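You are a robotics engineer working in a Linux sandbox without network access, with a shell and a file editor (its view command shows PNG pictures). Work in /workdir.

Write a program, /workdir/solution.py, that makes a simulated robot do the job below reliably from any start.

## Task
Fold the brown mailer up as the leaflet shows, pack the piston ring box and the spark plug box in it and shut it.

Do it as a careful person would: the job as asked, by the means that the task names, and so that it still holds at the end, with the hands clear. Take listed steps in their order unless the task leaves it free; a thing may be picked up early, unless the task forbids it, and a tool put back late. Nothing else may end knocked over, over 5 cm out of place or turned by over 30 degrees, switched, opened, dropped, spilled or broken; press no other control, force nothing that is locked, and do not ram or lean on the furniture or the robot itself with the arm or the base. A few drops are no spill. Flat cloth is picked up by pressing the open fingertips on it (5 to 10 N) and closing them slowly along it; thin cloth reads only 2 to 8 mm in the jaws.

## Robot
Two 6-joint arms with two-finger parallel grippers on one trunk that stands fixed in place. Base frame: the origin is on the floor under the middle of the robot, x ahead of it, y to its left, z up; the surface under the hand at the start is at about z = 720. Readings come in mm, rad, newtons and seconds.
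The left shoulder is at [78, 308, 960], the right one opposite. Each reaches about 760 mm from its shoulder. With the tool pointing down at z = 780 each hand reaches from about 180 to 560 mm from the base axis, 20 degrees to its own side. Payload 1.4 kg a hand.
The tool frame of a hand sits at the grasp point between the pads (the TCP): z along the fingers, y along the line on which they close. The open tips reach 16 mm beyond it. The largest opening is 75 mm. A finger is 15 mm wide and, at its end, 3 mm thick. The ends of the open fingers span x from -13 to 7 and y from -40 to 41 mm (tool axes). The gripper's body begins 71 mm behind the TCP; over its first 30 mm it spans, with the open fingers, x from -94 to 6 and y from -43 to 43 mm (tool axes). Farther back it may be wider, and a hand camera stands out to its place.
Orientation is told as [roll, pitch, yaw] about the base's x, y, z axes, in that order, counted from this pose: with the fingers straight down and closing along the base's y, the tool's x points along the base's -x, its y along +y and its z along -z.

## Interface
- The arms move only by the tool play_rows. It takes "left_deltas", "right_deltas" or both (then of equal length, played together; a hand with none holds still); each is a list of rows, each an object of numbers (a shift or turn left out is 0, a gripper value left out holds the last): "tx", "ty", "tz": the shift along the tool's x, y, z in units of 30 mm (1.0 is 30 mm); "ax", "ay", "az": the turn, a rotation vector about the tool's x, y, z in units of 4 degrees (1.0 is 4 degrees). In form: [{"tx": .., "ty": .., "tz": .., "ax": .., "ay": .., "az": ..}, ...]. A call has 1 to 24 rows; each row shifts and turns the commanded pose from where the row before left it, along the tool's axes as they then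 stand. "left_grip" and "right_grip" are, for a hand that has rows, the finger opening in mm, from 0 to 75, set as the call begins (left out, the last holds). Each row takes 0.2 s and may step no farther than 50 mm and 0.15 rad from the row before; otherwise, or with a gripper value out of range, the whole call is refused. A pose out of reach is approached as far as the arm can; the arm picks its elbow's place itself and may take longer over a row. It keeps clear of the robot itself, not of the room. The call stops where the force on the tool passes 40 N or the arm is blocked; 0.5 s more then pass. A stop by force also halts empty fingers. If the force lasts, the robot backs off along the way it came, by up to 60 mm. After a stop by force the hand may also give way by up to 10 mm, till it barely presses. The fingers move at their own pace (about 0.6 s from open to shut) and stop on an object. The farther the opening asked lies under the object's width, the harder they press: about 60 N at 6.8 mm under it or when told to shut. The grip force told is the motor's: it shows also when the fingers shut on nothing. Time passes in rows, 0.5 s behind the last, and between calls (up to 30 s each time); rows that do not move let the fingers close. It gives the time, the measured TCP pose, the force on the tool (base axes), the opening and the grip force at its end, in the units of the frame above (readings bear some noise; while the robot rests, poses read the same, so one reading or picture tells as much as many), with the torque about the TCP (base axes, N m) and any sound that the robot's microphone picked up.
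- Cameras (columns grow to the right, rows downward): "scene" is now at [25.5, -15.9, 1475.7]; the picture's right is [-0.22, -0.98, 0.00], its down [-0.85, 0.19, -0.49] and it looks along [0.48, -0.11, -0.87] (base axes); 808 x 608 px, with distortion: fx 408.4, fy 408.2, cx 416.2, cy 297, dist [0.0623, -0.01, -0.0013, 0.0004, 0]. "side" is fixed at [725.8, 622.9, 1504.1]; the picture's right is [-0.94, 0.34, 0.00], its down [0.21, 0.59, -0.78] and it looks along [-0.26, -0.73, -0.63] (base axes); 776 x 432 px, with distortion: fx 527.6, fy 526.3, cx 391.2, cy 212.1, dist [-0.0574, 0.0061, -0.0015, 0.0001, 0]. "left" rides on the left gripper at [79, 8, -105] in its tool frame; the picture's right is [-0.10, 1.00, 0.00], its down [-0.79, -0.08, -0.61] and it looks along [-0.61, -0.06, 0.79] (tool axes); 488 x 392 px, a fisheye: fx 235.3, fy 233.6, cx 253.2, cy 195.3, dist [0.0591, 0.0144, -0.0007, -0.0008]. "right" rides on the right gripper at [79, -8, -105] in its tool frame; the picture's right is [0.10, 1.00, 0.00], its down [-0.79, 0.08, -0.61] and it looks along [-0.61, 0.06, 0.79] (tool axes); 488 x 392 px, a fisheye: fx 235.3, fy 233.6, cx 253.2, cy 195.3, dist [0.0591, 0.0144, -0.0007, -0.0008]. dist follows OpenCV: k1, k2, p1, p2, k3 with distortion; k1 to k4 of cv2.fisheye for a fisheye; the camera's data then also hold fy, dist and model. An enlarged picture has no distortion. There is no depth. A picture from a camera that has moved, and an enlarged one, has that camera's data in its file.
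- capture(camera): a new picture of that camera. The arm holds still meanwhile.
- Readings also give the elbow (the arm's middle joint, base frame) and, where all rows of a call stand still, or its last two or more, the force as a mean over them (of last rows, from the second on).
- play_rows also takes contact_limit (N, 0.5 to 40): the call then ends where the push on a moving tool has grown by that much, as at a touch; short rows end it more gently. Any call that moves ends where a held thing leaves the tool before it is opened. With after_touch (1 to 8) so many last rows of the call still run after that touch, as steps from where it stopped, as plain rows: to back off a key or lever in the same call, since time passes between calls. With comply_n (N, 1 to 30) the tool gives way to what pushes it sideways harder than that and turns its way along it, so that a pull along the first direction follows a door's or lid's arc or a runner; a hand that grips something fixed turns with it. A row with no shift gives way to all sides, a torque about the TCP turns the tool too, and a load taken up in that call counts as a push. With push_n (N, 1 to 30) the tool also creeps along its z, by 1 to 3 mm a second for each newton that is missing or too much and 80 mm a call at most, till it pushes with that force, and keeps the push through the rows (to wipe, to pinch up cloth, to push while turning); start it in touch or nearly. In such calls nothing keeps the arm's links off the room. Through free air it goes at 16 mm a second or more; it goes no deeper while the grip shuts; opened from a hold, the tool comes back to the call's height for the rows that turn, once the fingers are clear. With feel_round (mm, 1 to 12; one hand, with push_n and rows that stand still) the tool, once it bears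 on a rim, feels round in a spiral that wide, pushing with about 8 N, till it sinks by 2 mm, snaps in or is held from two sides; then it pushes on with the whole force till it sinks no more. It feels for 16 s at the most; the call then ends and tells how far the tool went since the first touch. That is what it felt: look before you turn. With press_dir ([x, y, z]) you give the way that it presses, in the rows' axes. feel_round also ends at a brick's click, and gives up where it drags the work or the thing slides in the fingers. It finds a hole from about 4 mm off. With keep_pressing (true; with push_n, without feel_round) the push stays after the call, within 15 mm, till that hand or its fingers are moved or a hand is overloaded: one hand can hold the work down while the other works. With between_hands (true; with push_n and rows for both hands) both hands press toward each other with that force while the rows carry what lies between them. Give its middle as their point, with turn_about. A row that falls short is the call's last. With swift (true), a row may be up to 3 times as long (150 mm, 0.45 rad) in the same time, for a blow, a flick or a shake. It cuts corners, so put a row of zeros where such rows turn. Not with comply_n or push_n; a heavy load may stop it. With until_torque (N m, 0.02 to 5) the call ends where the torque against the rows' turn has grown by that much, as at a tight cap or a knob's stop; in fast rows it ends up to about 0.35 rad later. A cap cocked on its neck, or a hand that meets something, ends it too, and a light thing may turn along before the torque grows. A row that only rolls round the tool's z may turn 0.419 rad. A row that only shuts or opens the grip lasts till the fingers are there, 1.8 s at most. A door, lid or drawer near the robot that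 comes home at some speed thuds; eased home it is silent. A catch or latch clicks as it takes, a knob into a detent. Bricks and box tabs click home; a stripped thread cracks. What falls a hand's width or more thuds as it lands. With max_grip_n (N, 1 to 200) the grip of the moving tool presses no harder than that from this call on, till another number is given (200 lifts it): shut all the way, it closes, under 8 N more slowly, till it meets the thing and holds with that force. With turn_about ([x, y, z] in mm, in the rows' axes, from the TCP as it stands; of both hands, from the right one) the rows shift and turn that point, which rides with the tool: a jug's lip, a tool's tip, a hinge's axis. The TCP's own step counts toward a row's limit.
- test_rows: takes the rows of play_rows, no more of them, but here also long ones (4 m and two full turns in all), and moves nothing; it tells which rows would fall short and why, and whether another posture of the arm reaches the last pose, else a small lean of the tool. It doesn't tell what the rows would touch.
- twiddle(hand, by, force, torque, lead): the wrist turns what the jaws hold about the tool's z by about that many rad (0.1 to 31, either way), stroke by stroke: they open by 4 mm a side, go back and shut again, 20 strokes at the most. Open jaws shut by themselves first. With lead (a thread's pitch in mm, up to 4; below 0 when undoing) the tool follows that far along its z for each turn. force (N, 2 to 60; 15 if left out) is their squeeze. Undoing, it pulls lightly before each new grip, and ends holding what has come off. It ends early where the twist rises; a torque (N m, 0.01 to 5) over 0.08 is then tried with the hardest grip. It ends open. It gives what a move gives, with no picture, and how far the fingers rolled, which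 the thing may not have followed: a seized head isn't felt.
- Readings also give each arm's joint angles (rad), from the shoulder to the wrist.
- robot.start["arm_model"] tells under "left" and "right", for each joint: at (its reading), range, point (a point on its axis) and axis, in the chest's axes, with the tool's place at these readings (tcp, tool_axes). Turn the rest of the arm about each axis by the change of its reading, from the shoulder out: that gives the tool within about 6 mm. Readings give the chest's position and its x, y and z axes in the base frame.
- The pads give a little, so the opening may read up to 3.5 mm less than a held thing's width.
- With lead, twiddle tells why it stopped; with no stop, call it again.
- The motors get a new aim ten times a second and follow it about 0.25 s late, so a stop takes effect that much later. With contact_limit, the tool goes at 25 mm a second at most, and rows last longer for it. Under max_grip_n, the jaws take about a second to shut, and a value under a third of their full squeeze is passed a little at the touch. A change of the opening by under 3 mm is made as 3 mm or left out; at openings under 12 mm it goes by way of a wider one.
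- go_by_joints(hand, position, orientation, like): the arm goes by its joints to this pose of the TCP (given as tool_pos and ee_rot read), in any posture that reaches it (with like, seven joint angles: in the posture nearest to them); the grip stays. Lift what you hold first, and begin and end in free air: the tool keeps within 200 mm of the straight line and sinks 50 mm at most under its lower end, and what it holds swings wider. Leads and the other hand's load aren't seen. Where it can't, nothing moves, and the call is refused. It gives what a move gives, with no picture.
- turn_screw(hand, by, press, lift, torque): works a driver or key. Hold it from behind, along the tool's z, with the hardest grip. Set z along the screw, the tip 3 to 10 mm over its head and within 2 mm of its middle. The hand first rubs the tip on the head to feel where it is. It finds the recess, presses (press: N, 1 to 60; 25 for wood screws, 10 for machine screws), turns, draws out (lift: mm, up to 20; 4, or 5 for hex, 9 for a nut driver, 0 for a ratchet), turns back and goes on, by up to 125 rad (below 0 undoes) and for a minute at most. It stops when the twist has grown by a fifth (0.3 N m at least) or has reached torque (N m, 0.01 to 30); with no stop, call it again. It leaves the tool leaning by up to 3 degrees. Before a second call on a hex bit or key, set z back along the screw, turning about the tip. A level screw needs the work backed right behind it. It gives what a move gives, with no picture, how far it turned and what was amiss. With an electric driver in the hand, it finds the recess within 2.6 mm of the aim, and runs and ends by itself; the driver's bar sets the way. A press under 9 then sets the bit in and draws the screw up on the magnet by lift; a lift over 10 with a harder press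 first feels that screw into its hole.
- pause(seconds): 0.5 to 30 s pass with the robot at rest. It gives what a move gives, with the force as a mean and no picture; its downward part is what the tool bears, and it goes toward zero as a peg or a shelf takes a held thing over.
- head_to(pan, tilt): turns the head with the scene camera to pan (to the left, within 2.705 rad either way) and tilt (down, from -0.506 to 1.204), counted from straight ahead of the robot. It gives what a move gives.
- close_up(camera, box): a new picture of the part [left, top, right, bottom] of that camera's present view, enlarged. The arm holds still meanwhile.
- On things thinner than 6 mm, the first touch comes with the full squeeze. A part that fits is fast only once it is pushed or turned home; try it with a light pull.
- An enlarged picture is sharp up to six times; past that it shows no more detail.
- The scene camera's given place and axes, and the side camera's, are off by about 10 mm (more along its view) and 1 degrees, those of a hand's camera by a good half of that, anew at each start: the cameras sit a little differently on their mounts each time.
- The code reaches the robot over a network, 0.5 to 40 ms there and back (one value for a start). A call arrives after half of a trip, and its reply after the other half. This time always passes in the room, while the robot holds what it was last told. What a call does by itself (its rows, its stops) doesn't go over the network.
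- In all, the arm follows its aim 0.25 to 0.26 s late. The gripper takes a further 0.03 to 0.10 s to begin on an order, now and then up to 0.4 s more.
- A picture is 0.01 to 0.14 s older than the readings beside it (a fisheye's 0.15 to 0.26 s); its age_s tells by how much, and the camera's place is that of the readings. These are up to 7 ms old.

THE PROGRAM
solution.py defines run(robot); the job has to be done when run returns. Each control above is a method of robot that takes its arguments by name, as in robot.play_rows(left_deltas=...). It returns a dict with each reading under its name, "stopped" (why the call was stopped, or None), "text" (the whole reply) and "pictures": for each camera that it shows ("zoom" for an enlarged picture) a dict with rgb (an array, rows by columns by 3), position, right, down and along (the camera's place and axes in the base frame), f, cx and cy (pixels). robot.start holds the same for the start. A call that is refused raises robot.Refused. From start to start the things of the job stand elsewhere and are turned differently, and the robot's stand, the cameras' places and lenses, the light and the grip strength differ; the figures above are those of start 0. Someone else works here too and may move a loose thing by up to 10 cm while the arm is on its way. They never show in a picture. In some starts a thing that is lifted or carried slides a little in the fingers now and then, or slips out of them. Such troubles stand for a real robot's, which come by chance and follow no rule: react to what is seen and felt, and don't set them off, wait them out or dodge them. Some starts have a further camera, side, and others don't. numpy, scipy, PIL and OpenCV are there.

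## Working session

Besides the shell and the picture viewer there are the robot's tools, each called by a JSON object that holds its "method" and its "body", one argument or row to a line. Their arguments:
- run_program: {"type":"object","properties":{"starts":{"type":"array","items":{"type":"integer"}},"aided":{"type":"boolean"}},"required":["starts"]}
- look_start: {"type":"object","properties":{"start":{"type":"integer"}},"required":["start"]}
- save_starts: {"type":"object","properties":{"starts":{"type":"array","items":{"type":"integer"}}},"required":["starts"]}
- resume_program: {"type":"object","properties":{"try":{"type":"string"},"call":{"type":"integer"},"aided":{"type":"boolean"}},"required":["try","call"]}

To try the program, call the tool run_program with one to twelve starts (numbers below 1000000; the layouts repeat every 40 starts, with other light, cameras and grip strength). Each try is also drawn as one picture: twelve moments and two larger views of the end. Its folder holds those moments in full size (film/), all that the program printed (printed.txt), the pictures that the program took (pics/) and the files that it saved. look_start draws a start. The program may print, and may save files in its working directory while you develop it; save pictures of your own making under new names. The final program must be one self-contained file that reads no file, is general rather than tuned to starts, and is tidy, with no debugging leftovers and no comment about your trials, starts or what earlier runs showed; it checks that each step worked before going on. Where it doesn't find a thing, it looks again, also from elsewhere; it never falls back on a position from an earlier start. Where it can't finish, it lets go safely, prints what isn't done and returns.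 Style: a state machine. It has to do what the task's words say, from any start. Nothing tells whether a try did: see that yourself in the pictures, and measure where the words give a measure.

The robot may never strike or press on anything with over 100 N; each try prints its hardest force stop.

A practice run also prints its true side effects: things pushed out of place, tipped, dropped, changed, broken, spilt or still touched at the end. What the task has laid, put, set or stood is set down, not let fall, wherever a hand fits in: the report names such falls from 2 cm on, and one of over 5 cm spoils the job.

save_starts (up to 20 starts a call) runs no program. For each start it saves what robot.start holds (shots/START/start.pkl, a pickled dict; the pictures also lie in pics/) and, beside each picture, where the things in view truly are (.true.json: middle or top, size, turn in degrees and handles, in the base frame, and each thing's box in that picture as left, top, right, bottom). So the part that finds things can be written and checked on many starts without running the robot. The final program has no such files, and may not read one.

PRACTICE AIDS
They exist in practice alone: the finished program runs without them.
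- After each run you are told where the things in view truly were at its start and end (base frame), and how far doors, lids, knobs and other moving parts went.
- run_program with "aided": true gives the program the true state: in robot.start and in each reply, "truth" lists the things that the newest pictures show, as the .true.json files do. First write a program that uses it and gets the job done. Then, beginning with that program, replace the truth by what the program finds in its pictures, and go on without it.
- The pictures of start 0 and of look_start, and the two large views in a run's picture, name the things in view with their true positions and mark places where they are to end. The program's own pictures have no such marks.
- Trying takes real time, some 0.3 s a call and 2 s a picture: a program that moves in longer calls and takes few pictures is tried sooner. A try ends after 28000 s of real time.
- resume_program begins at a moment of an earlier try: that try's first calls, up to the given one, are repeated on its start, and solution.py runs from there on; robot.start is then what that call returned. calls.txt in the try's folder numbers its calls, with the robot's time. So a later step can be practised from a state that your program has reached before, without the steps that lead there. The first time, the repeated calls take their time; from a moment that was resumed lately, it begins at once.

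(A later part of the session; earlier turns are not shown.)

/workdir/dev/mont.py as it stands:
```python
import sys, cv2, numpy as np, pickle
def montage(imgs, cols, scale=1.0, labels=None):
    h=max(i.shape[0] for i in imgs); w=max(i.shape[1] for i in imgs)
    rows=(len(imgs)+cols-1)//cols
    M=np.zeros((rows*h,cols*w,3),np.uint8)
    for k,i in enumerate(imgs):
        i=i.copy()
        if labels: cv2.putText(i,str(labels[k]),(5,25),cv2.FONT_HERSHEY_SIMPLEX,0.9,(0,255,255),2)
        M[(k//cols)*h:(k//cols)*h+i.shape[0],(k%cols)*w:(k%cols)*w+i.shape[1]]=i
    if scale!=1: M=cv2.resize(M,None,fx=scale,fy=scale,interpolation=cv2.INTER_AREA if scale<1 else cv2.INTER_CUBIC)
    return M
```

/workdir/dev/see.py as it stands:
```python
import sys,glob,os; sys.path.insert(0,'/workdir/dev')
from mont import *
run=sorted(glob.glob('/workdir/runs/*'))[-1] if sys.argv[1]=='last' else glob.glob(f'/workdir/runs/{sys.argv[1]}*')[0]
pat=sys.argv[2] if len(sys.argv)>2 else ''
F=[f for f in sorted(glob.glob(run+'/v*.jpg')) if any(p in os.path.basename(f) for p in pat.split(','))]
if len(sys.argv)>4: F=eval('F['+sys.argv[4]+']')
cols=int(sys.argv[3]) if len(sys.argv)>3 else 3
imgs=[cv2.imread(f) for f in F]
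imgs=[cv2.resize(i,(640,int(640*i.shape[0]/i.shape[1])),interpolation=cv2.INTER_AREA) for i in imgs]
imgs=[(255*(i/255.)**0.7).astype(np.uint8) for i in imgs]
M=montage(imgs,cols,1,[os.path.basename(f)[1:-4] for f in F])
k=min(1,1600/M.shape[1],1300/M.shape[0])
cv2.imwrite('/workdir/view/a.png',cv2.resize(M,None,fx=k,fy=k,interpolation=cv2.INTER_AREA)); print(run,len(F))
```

```bash
cd /workdir; sed -n '1,42p' runs/047_start5/printed.txt | cut -c1-150 | grep -v "^left\|^right"; python3 dev/see.py last steered,117_,163_,187_,217_ 3
```

```text
== [36] drag
[38] SIGHT l corr [-5.7  3.   3.6] inl 273 / 396
[40] SIGHT r corr [-12.8   9.9  10.3] inl 145 / 169
   [51] dragged l goal [-262.7  -89.     2.8] miss [-0.6 -5.  -3.8] F [1.3 4.9 6.2] gap 0.0
   [51] dragged r goal [-109.2  193.4    2.8] miss [5.1 8.3 8.6] F [ 4.2 -1.1  4. ] gap 0.0
[55] LOOK  box 389,4,1 -98 t0 | 
[57] SIGHT l corr [-1.  -4.2  2.1] inl 268 / 331
[59] SIGHT r corr [1.  3.9 2.1] inl 110 / 123
   [70] dragged l goal [-195.6  -16.4    2.8] miss [-0.3 -3.4 -2.8] F [1.2 4.3 6.9] gap 0.0
   [70] dragged r goal [160.9  33.7   2.8] miss [ 2.9 -1.   4.1] F [ 4.1 -3.4  4.6] gap 0.0
[74] LOOK  box 399,17,1 -92 t0 | 
== [74] back_wall
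[77] SIGHT r corr [-1.5 -1.8 -0.5] inl 211 / 241
   [79] pin r goal [-0.   5.   2.8] miss [-0.4  0.7 -1.3] F [ 1.6 -2.3 24.4] gap 0.0
[81] SIGHT l corr [ 0.2 -3.4 -0.6] inl 208 / 233
[90] LOOK  box 399,17,0 -92 t0 | lbe=17
[92] SIGHT l corr [-4.1  1.8  0.6] inl 163 / 213
   [99] steered l goal [-104.2   36.3   29.9] miss [ 2.  -1.4 -5.6] F [ 0.1  3.  -3.1] gap 7.6
[100] LOOK steered box 401,16,0 -94 t0 | B=67 lbe=45
[105] LOOK  box 402,16,0 -95 t0 | B=34 lbe=23
== [105] back_wall
[109] SIGHT r corr [-0.3 -5.8 -0.7] inl 170 / 183
   [111] pin r goal [180.   -0.    2.8] miss [ 1.2 -1.6 -0.4] F [-0.5 -1.2 19.8] gap 40.0
[113] SIGHT l corr [2.  1.4 3.4] inl 99 / 109
   [116] pushed l goal [-52.  -67.9 125.6] miss [0.  1.  1.4] F [-0.3  1.2 -0.2] gap 0.0
[117] LOOK pushed box 402,16,3 -95 t2 | B=34 lid=10 lbe=9
[120] LOOK  box 402,16,0 -95 t0 | B=75 lbe=14
== [120] front_wall
[125] SIGHT r corr [-0.4  3.8  0.5] inl 130 / 171
   [127] pin r goal [ 0.  -5.   2.8] miss [-0.1  0.3 -0.2] F [ 0.1 -0.9 22. ] gap 0.0
[129] SIGHT l corr [ 5.8  3.6 -5.5] inl 167 / 227
[137] LOOK  box 402,16,0 -95 t0 | B=75 lfe=18 lbe=14
[139] SIGHT l corr [-4.8  2.6  0.5] inl 87 / 189
   [146] steered l goal [-104.2  -36.3   29.9] miss [-0.6  2.3 -3.7] F [-0.9 -2.8  4.6] gap 6.3
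[147] LOOK steered box 402,16,2 -95 t1 | F=70 B=75 lfe=39 lbe=14 lo=-3
[152] LOOK  box 402,16,0 -94 t0 | F=39 B=75 lfe=19 lbe=14
== [152] front_wall
[156] SIGHT r corr [-1.5 -0.4  1.6] inl 142 / 203
/workdir/runs/047_start5 6
```

View /workdir/view/a.png

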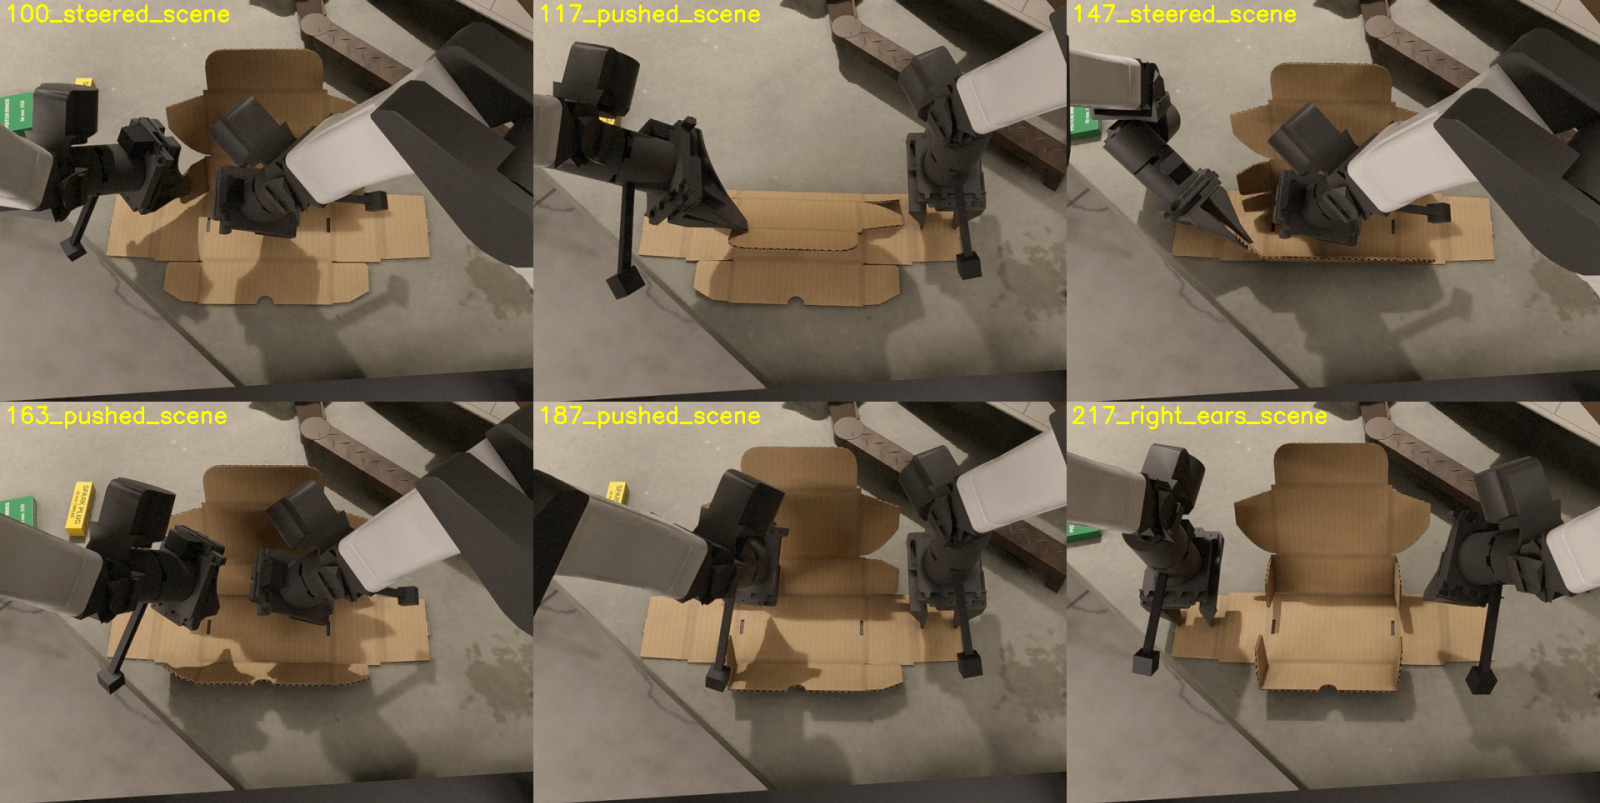

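```bash
cd /workdir; cat dev/model.py | sed -n '40,105p'; cat dev/mount.py; sed -n '1,53p' dev/base.py | grep -n "def " ; python3 dev/see.py last 129_,139_,160_,176_,200_,171_ 3
```

```text
        for e,(a,b) in enumerate(zip(P,np.roll(P,-1,0))):
            L=np.linalg.norm(b-a); d=(b-a)/L; nrm=area*np.array([d[1],-d[0]]); k=max(1,int(L/step))
            for t in (np.arange(k)+.5)/k:
                p=a+(b-a)*t
                if sg>0 and any(inside(Q,(p+nrm*.3)[None])[0] for m,Q in POLY.items() if m!=n): continue
                if n[-1]=='i' and abs(p[1])<12: continue
                out.append((NAMES.index(n),*p,*nrm,li*100+e))
    return np.array(out)
RIM=_rim()
def rim_points(ang,eye):
    T=frames(ang); P=np.zeros((len(RIM),3)); N=P.copy(); U=P.copy()
    for i,n in enumerate(NAMES):
        m=RIM[:,0]==i; R,t=T[n]; p=RIM[m,1:3]@R[:,:2].T+t
        up=R[:,2]*np.sign((eye-t)@R[:,2])
        P[m]=p+up*CARD/2; N[m]=RIM[m,3:5]@R[:,:2].T; U[m]=up
    return P,N,U,T
def hidden(P,own,eye,T):
    hid=np.zeros(len(P),bool)
    for i,n in enumerate(NAMES):
        R,t=T[n]; a=(P-t)@R; e=(eye-t)@R
        m=(a[:,2]*e[2]<0)&(own!=i)
        if m.any():
            k=a[m,2:]/(a[m,2:]-e[2]); hid[m]|=inside(POLY[n],a[m,:2]+k*(e[:2]-a[m,:2]))
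    return hid
def moved(cam,d,about):
    "camera turned by d[3:] about a point and shifted by d[:3]"
    R=rv(d[3:]); c=dict(cam); c['position']=R@(cam['position']-about)+about+d[:3]
    for k in ('right','down','along'): c[k]=R@cam[k]
    return c
def into(cam,o,B):
    c=dict(cam); c['position']=B.T@(cam['position']-o)
    for k in ('right','down','along'): c[k]=B.T@cam[k]
    return c
def brown(rgb,blur=0.8):
    f=cv2.GaussianBlur(rgb.astype(np.float32),(0,0),blur); return f[...,0]-f[...,2]
def sample(img,u):
    return cv2.remap(img,u[...,0].astype(np.float32),u[...,1].astype(np.float32),cv2.INTER_LINEAR,borderMode=cv2.BORDER_CONSTANT,borderValue=0)
def fit_camera(cam,ang={},reach=(30,20,12,8,5,3,3),sig=(10,0.05),occ=None):
    "cam is given in the box frame; returns it corrected so that the mailer's rim lies on the picture's edges"
    img=brown(cam['rgb']); grey=cam['rgb'].astype(np.float32).max(2); H,Wd=img.shape; d=np.zeros(6); c0=cam; about=cam['position']+cam['along']*150
    prior=np.diag([1/sig[0]]*3+[1/sig[1]]*3)
    for rr in reach:
        cam=moved(c0,d,about); eye=cam['position']; P,N,U,T=rim_points(ang,eye)
        u=project(cam,P); tg=project(cam,P+np.cross(N,U)*.1)-u; n=np.c_[tg[:,1],-tg[:,0]]; n/=np.linalg.norm(n,axis=1)[:,None]+1e-12
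        n*=np.sign(((project(cam,P+N*.1)-u)*n).sum(1))[:,None]
        v=eye-P; v/=np.linalg.norm(v,axis=1)[:,None]
        ok=(u[:,0]>3)&(u[:,0]<Wd-3)&(u[:,1]>3)&(u[:,1]<H-3)&(v@cam['along']<-0.3)&((v*U).sum(1)>0.2)&~hidden(P,RIM[:,0],eye,T)
        if occ is not None: ok&=sample(occ.astype(np.float32),u[None])[0]<0.5
        s=np.arange(-rr-2,rr+2.1,.5); pr=sample(img,u[ok,None]+n[ok,None]*s[None,:,None])
        g=pr[:,:-4]-pr[:,4:]; s=s[2:-2]; level=np.percentile(pr,80)
        sc=g*np.exp(-.5*(s/rr)**2*.7); k=np.clip(sc.argmax(1),1,len(s)-2); i=np.arange(len(k))
        a,b,c=g[i,k-1],g[i,k],g[i,k+1]; off=s[k]+.25*np.clip((a-c)/np.minimum(a-2*b+c,-1e-6),-2,2)
        good=b>0.15*level; idx=np.where(ok)[0][good]; tgt=(u[idx]*n[idx]).sum(1)+off[good]
        for it in range(4):
            f=lambda dd:(project(moved(c0,dd,about),P[idx])*n[idx]).sum(1)-tgt
            r=f(d); J=np.array([(f(d+e*h)-r)/h for e,h in zip(np.eye(6),[.1]*3+[1e-3]*3)]).T
            sg=max(0.5,rr/5); w=1/(1+(r/sg)**2)/sg**2/6
            d=d-np.linalg.solve(J.T@(J*w[:,None])+prior**2,J.T@(w*r)+prior**2@d)
    cam=moved(c0,d,about); r=f(d)
    return cam,dict(idx=idx,r=r,n=int(ok.sum()),inl=int((abs(r)<1.2).sum()),u=project(cam,P[idx]),nrm=n[idx],d=d,scale=np.linalg.norm(project(cam,P[idx]+N[idx])-project(cam,P[idx]),axis=1))
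def overlay(cam,ang={},k=1.5):
    im=cv2.resize((255*(cam['rgb'][...,::-1]/255.)**.7).astype(np.uint8),None,fx=k,fy=k,interpolation=cv2.INTER_CUBIC)
    P,N,U,T=rim_points(ang,cam['position']); h=hidden(P,RIM[:,0],cam['position'],T)
    for u in project(cam,P[~h]):
        if np.abs(u).max()<3000: cv2.circle(im,tuple(((u+.5)*k*8-4).astype(int)),10,(0,255,0),-1,cv2.LINE_AA,3)
    return im
from model import *
SHAPE=np.array([2.57,4.66,7.55,15.1,22.6,-5.5,-19.0,-28.8,-38.8,-45.8])
ZO=np.array([15.5,4,-12,-30,-48.]); ZI=np.array([15.5,0,-15,-30,-40.])
def finger_edges(shape,half=38.2):
    P=[];Tn=[];W=[]
    for sg in (1,-1):
        outer=np.c_[np.full(5,6.),half+shape[:5],ZO][::-1]; inner=np.c_[shape[5:],np.full(5,half),ZI]
        L=np.vstack([outer,[[6,half,15.5]],inner])*[1,sg,1]
        for k,(a,b) in enumerate(zip(L,L[1:])):
            n=(6,6,6,5,2,3,6,6,6,3)[k]; t=(np.arange(n)+.5)/n if k!=4 else np.array([.4,.6])
            P.append(a+(b-a)*t[:,None]); Tn.append(np.tile((b-a)/np.linalg.norm(b-a)*sg,(n,1)))
    return np.vstack(P),np.vstack(Tn)
ABOUT=None
def find(cam,img,shape,rr):
    P,Tn=finger_edges(shape); u=project(cam,P); tg=project(cam,P+Tn*.1)-u; n=np.c_[-tg[:,1],tg[:,0]]; n/=np.linalg.norm(n,axis=1)[:,None]
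    s=np.arange(-rr-2,rr+2.1,.5); pr=sample(img,u[:,None]+n[:,None]*s[None,:,None]); g=(pr[:,4:]-pr[:,:-4]); s=s[2:-2]
    k=np.clip((g*np.exp(-.35*(s/rr)**2)).argmax(1),1,len(s)-2); i=np.arange(len(k)); a,b,c=g[i,k-1],g[i,k],g[i,k+1]
    off=s[k]+.25*np.clip((a-c)/np.minimum(a-2*b+c,-1e-6),-2,2)
    return n,(u*n).sum(1)+off,b>12
def fit_mount(c0,shape=SHAPE,reach=(14,10,6,4,2.5,2.5)):
    "c0 in tool frame"
    img=cv2.GaussianBlur(c0['rgb'].astype(np.float32).mean(2),(0,0),.7); d=np.zeros(6); about=c0['position']; prior=np.diag([1/4.]*3+[1/.008]*3); P,_=finger_edges(shape)
    for rr in reach:
        n,tgt,good=find(moved(c0,d,about),img,shape,rr)
        f=lambda dd:((project(moved(c0,dd,about),P)*n).sum(1)-tgt)[good]
        for it in range(4):
            r=f(d); J=np.array([(f(d+e*h)-r)/h for e,h in zip(np.eye(6),[.1]*3+[1e-3]*3)]).T
            sg=max(0.4,rr/5); w=1/(1+(r/sg)**2)/sg**2/3
            d=d-np.linalg.solve(J.T@(J*w[:,None])+prior**2,J.T@(w*r)+prior**2@d)
    r=f(d); return d,dict(n=n,tgt=tgt,good=good,inl=int((abs(r)<.7).sum()),r=r)
def draw(c,shape,k=2.2):
    im=cv2.resize((255*(c['rgb'][...,::-1]/255.)**.5).astype(np.uint8),None,fx=k,fy=k,interpolation=cv2.INTER_CUBIC)
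    for u in project(c,finger_edges(shape)[0]): cv2.circle(im,tuple(((u+.5)*k*8-4).astype(int)),9,(0,255,0),-1,cv2.LINE_AA,3)
    return im[int(150*k):int(330*k),int(70*k):int(430*k)]
if __name__=='__main__':
    from mont import montage
    from scipy.optimize import least_squares
    np.set_printoptions(precision=2)
    C=[]
    for s in range(30):
        r=pickle.load(open(f'/workdir/shots/{s}/start.pkl','rb'))
        for h in SIDE: C.append(into(r['pictures'][h],*pose(r,h)))
    shape=SHAPE.copy()
    for it in range(4):
        F=[fit_mount(c,shape) for c in C]; use=[i for i,(d,f) in enumerate(F) if f['inl']>45]
        # joint step, mounts eliminated
        A=np.eye(10)*1e-2; b=np.zeros(10); prior=np.diag([1/4.]*3+[1/.008]*3)
        for i in use:
            d,f=F[i]; c=C[i]; g=lambda x:((project(moved(c,x[:6],c['position']),finger_edges(x[6:])[0])*f['n']).sum(1)-f['tgt'])[f['good']]
            x=np.r_[d,shape]; r=g(x); J=np.array([(g(x+e*h)-r)/h for e,h in zip(np.eye(16),[.1]*3+[1e-3]*3+[.1]*10)]).T
            w=1/(1+(r/.5)**2)/.25/3; H=J.T@(J*w[:,None]); gr=J.T@(w*r); H[:6,:6]+=prior**2; gr[:6]+=prior**2@d
            K=np.linalg.solve(H[:6,:6],np.c_[H[:6,6:],gr[:6]]); A+=H[6:,6:]-H[6:,:6]@K[:,:-1]; b+=gr[6:]-H[6:,:6]@K[:,-1]
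        shape-=np.linalg.solve(A,b); D=np.array([F[i][0] for i in use])*[1,1,1,57.3,57.3,57.3]
        print(len(use),np.mean([F[i][1]['inl'] for i in use]),shape,D.mean(0),D.std(0))
    cv2.imwrite('/workdir/view/a.png',montage([draw(moved(C[i],F[i][0],C[i]['position']),shape) for i in use[:6]],2))
4:def rpy2R(r): return Rot.from_euler('xyz',r).as_matrix()@R0
5:def R2rpy(R): return Rot.from_matrix(R@R0).as_euler('xyz')
6:def rv(v): return Rot.from_rotvec(v).as_matrix()
7:def logR(R): return Rot.from_matrix(R).as_rotvec()
8:def pose(r,h): return np.array(r[h+'_tool_pos'],float), rpy2R(r[h+'_ee_rot'])
9:def row(p0,Ra,p1,Rb):
12:def line(p0,Ra,p1,Rb,step=30,astep=0.12,n=None):
20:def Rz(a): c,s=np.cos(a),np.sin(a); return np.array([[c,-s,0],[s,c,0],[0,0,1.]])
21:def Ry(a): c,s=np.cos(a),np.sin(a); return np.array([[c,0,s],[0,1.,0],[-s,0,c]])
22:def Rx(a): c,s=np.cos(a),np.sin(a); return np.array([[1.,0,0],[0,c,-s],[0,s,c]])
24:def fk(h,q,full=False):
30:def ik(h,p,R):
40:def joints(r,h): return np.array(r[h+'_joint angles'])[[0,1,3,4,5,6]]
41:def project(cam,P):
51:def loadpic(path):
/workdir/runs/047_start5 6
```

View /workdir/view/a.png

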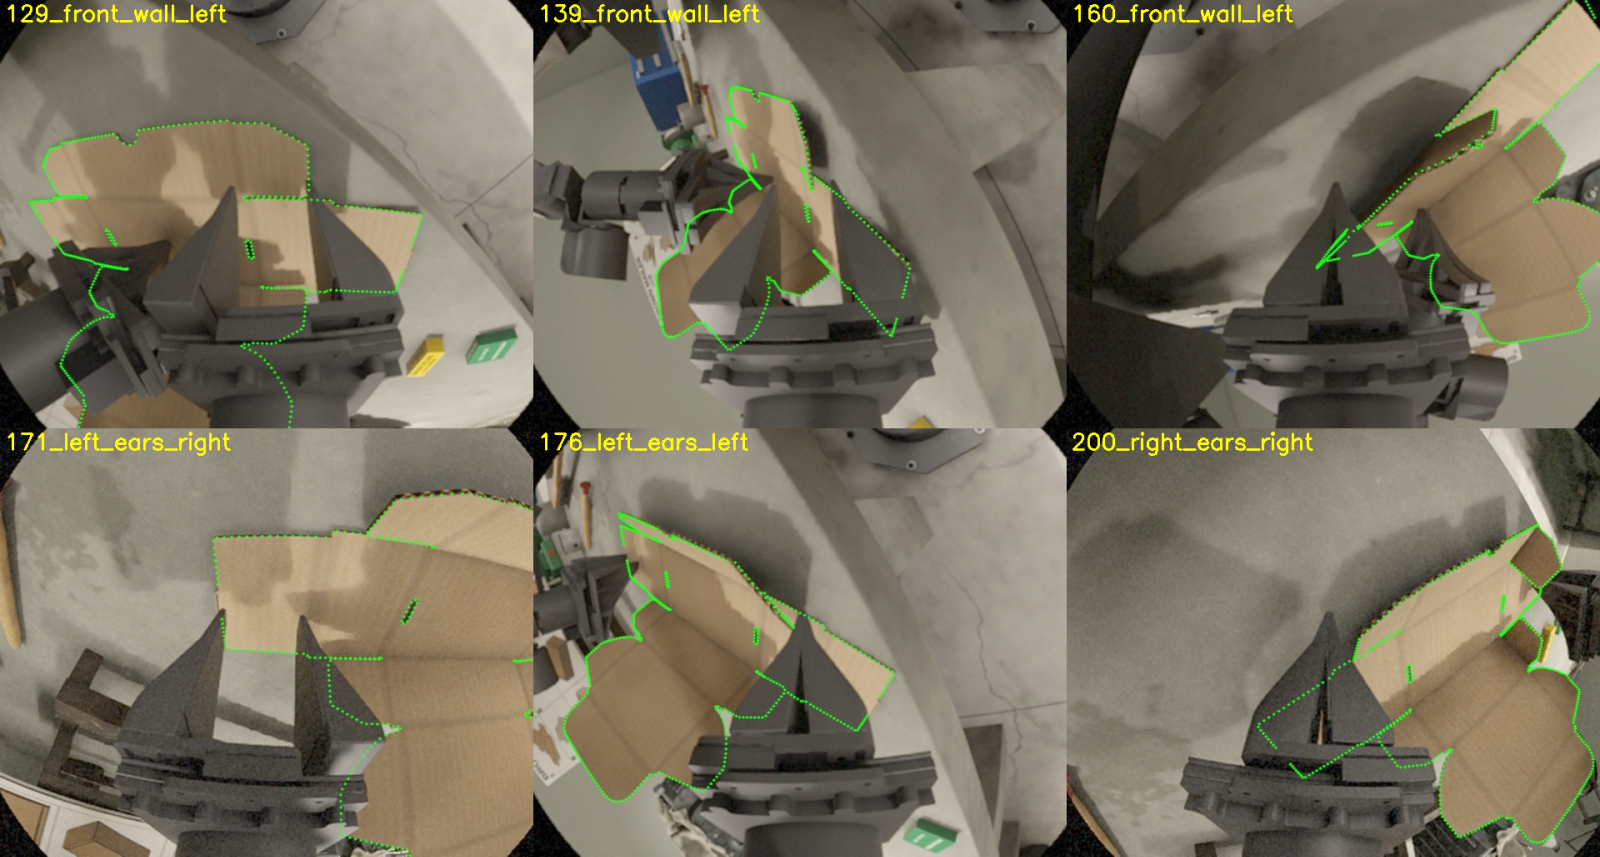

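```bash
cd /workdir; ls; wc -l src/* dev/*.py
```

```text
dev
pics
runs
shots
solution.py
src
start0
view
   295 src/p1_arm.py
   142 src/p2_mailer.py
   144 src/p4_motion.py
   373 src/p5_job.py
     5 dev/addstate.py
    53 dev/base.py
    10 dev/build.py
    39 dev/cal.py
    19 dev/cal2.py
    31 dev/cal3.py
    55 dev/chk.py
    40 dev/dry.py
     5 dev/dry2.py
    20 dev/exp.py
    17 dev/fing.py
    22 dev/geo.py
    16 dev/kin.py
   122 dev/lab.py
    10 dev/ld.py
   105 dev/model.py
    11 dev/mont.py
    55 dev/mount.py
    44 dev/opt.py
    13 dev/rect.py
    13 dev/see.py
    23 dev/selfcol.py
    37 dev/selffit.py
   954 dev/sol.py
    18 dev/stiff.py
    13 dev/tops.py
   124 dev/wrap.py
  2828 total
```

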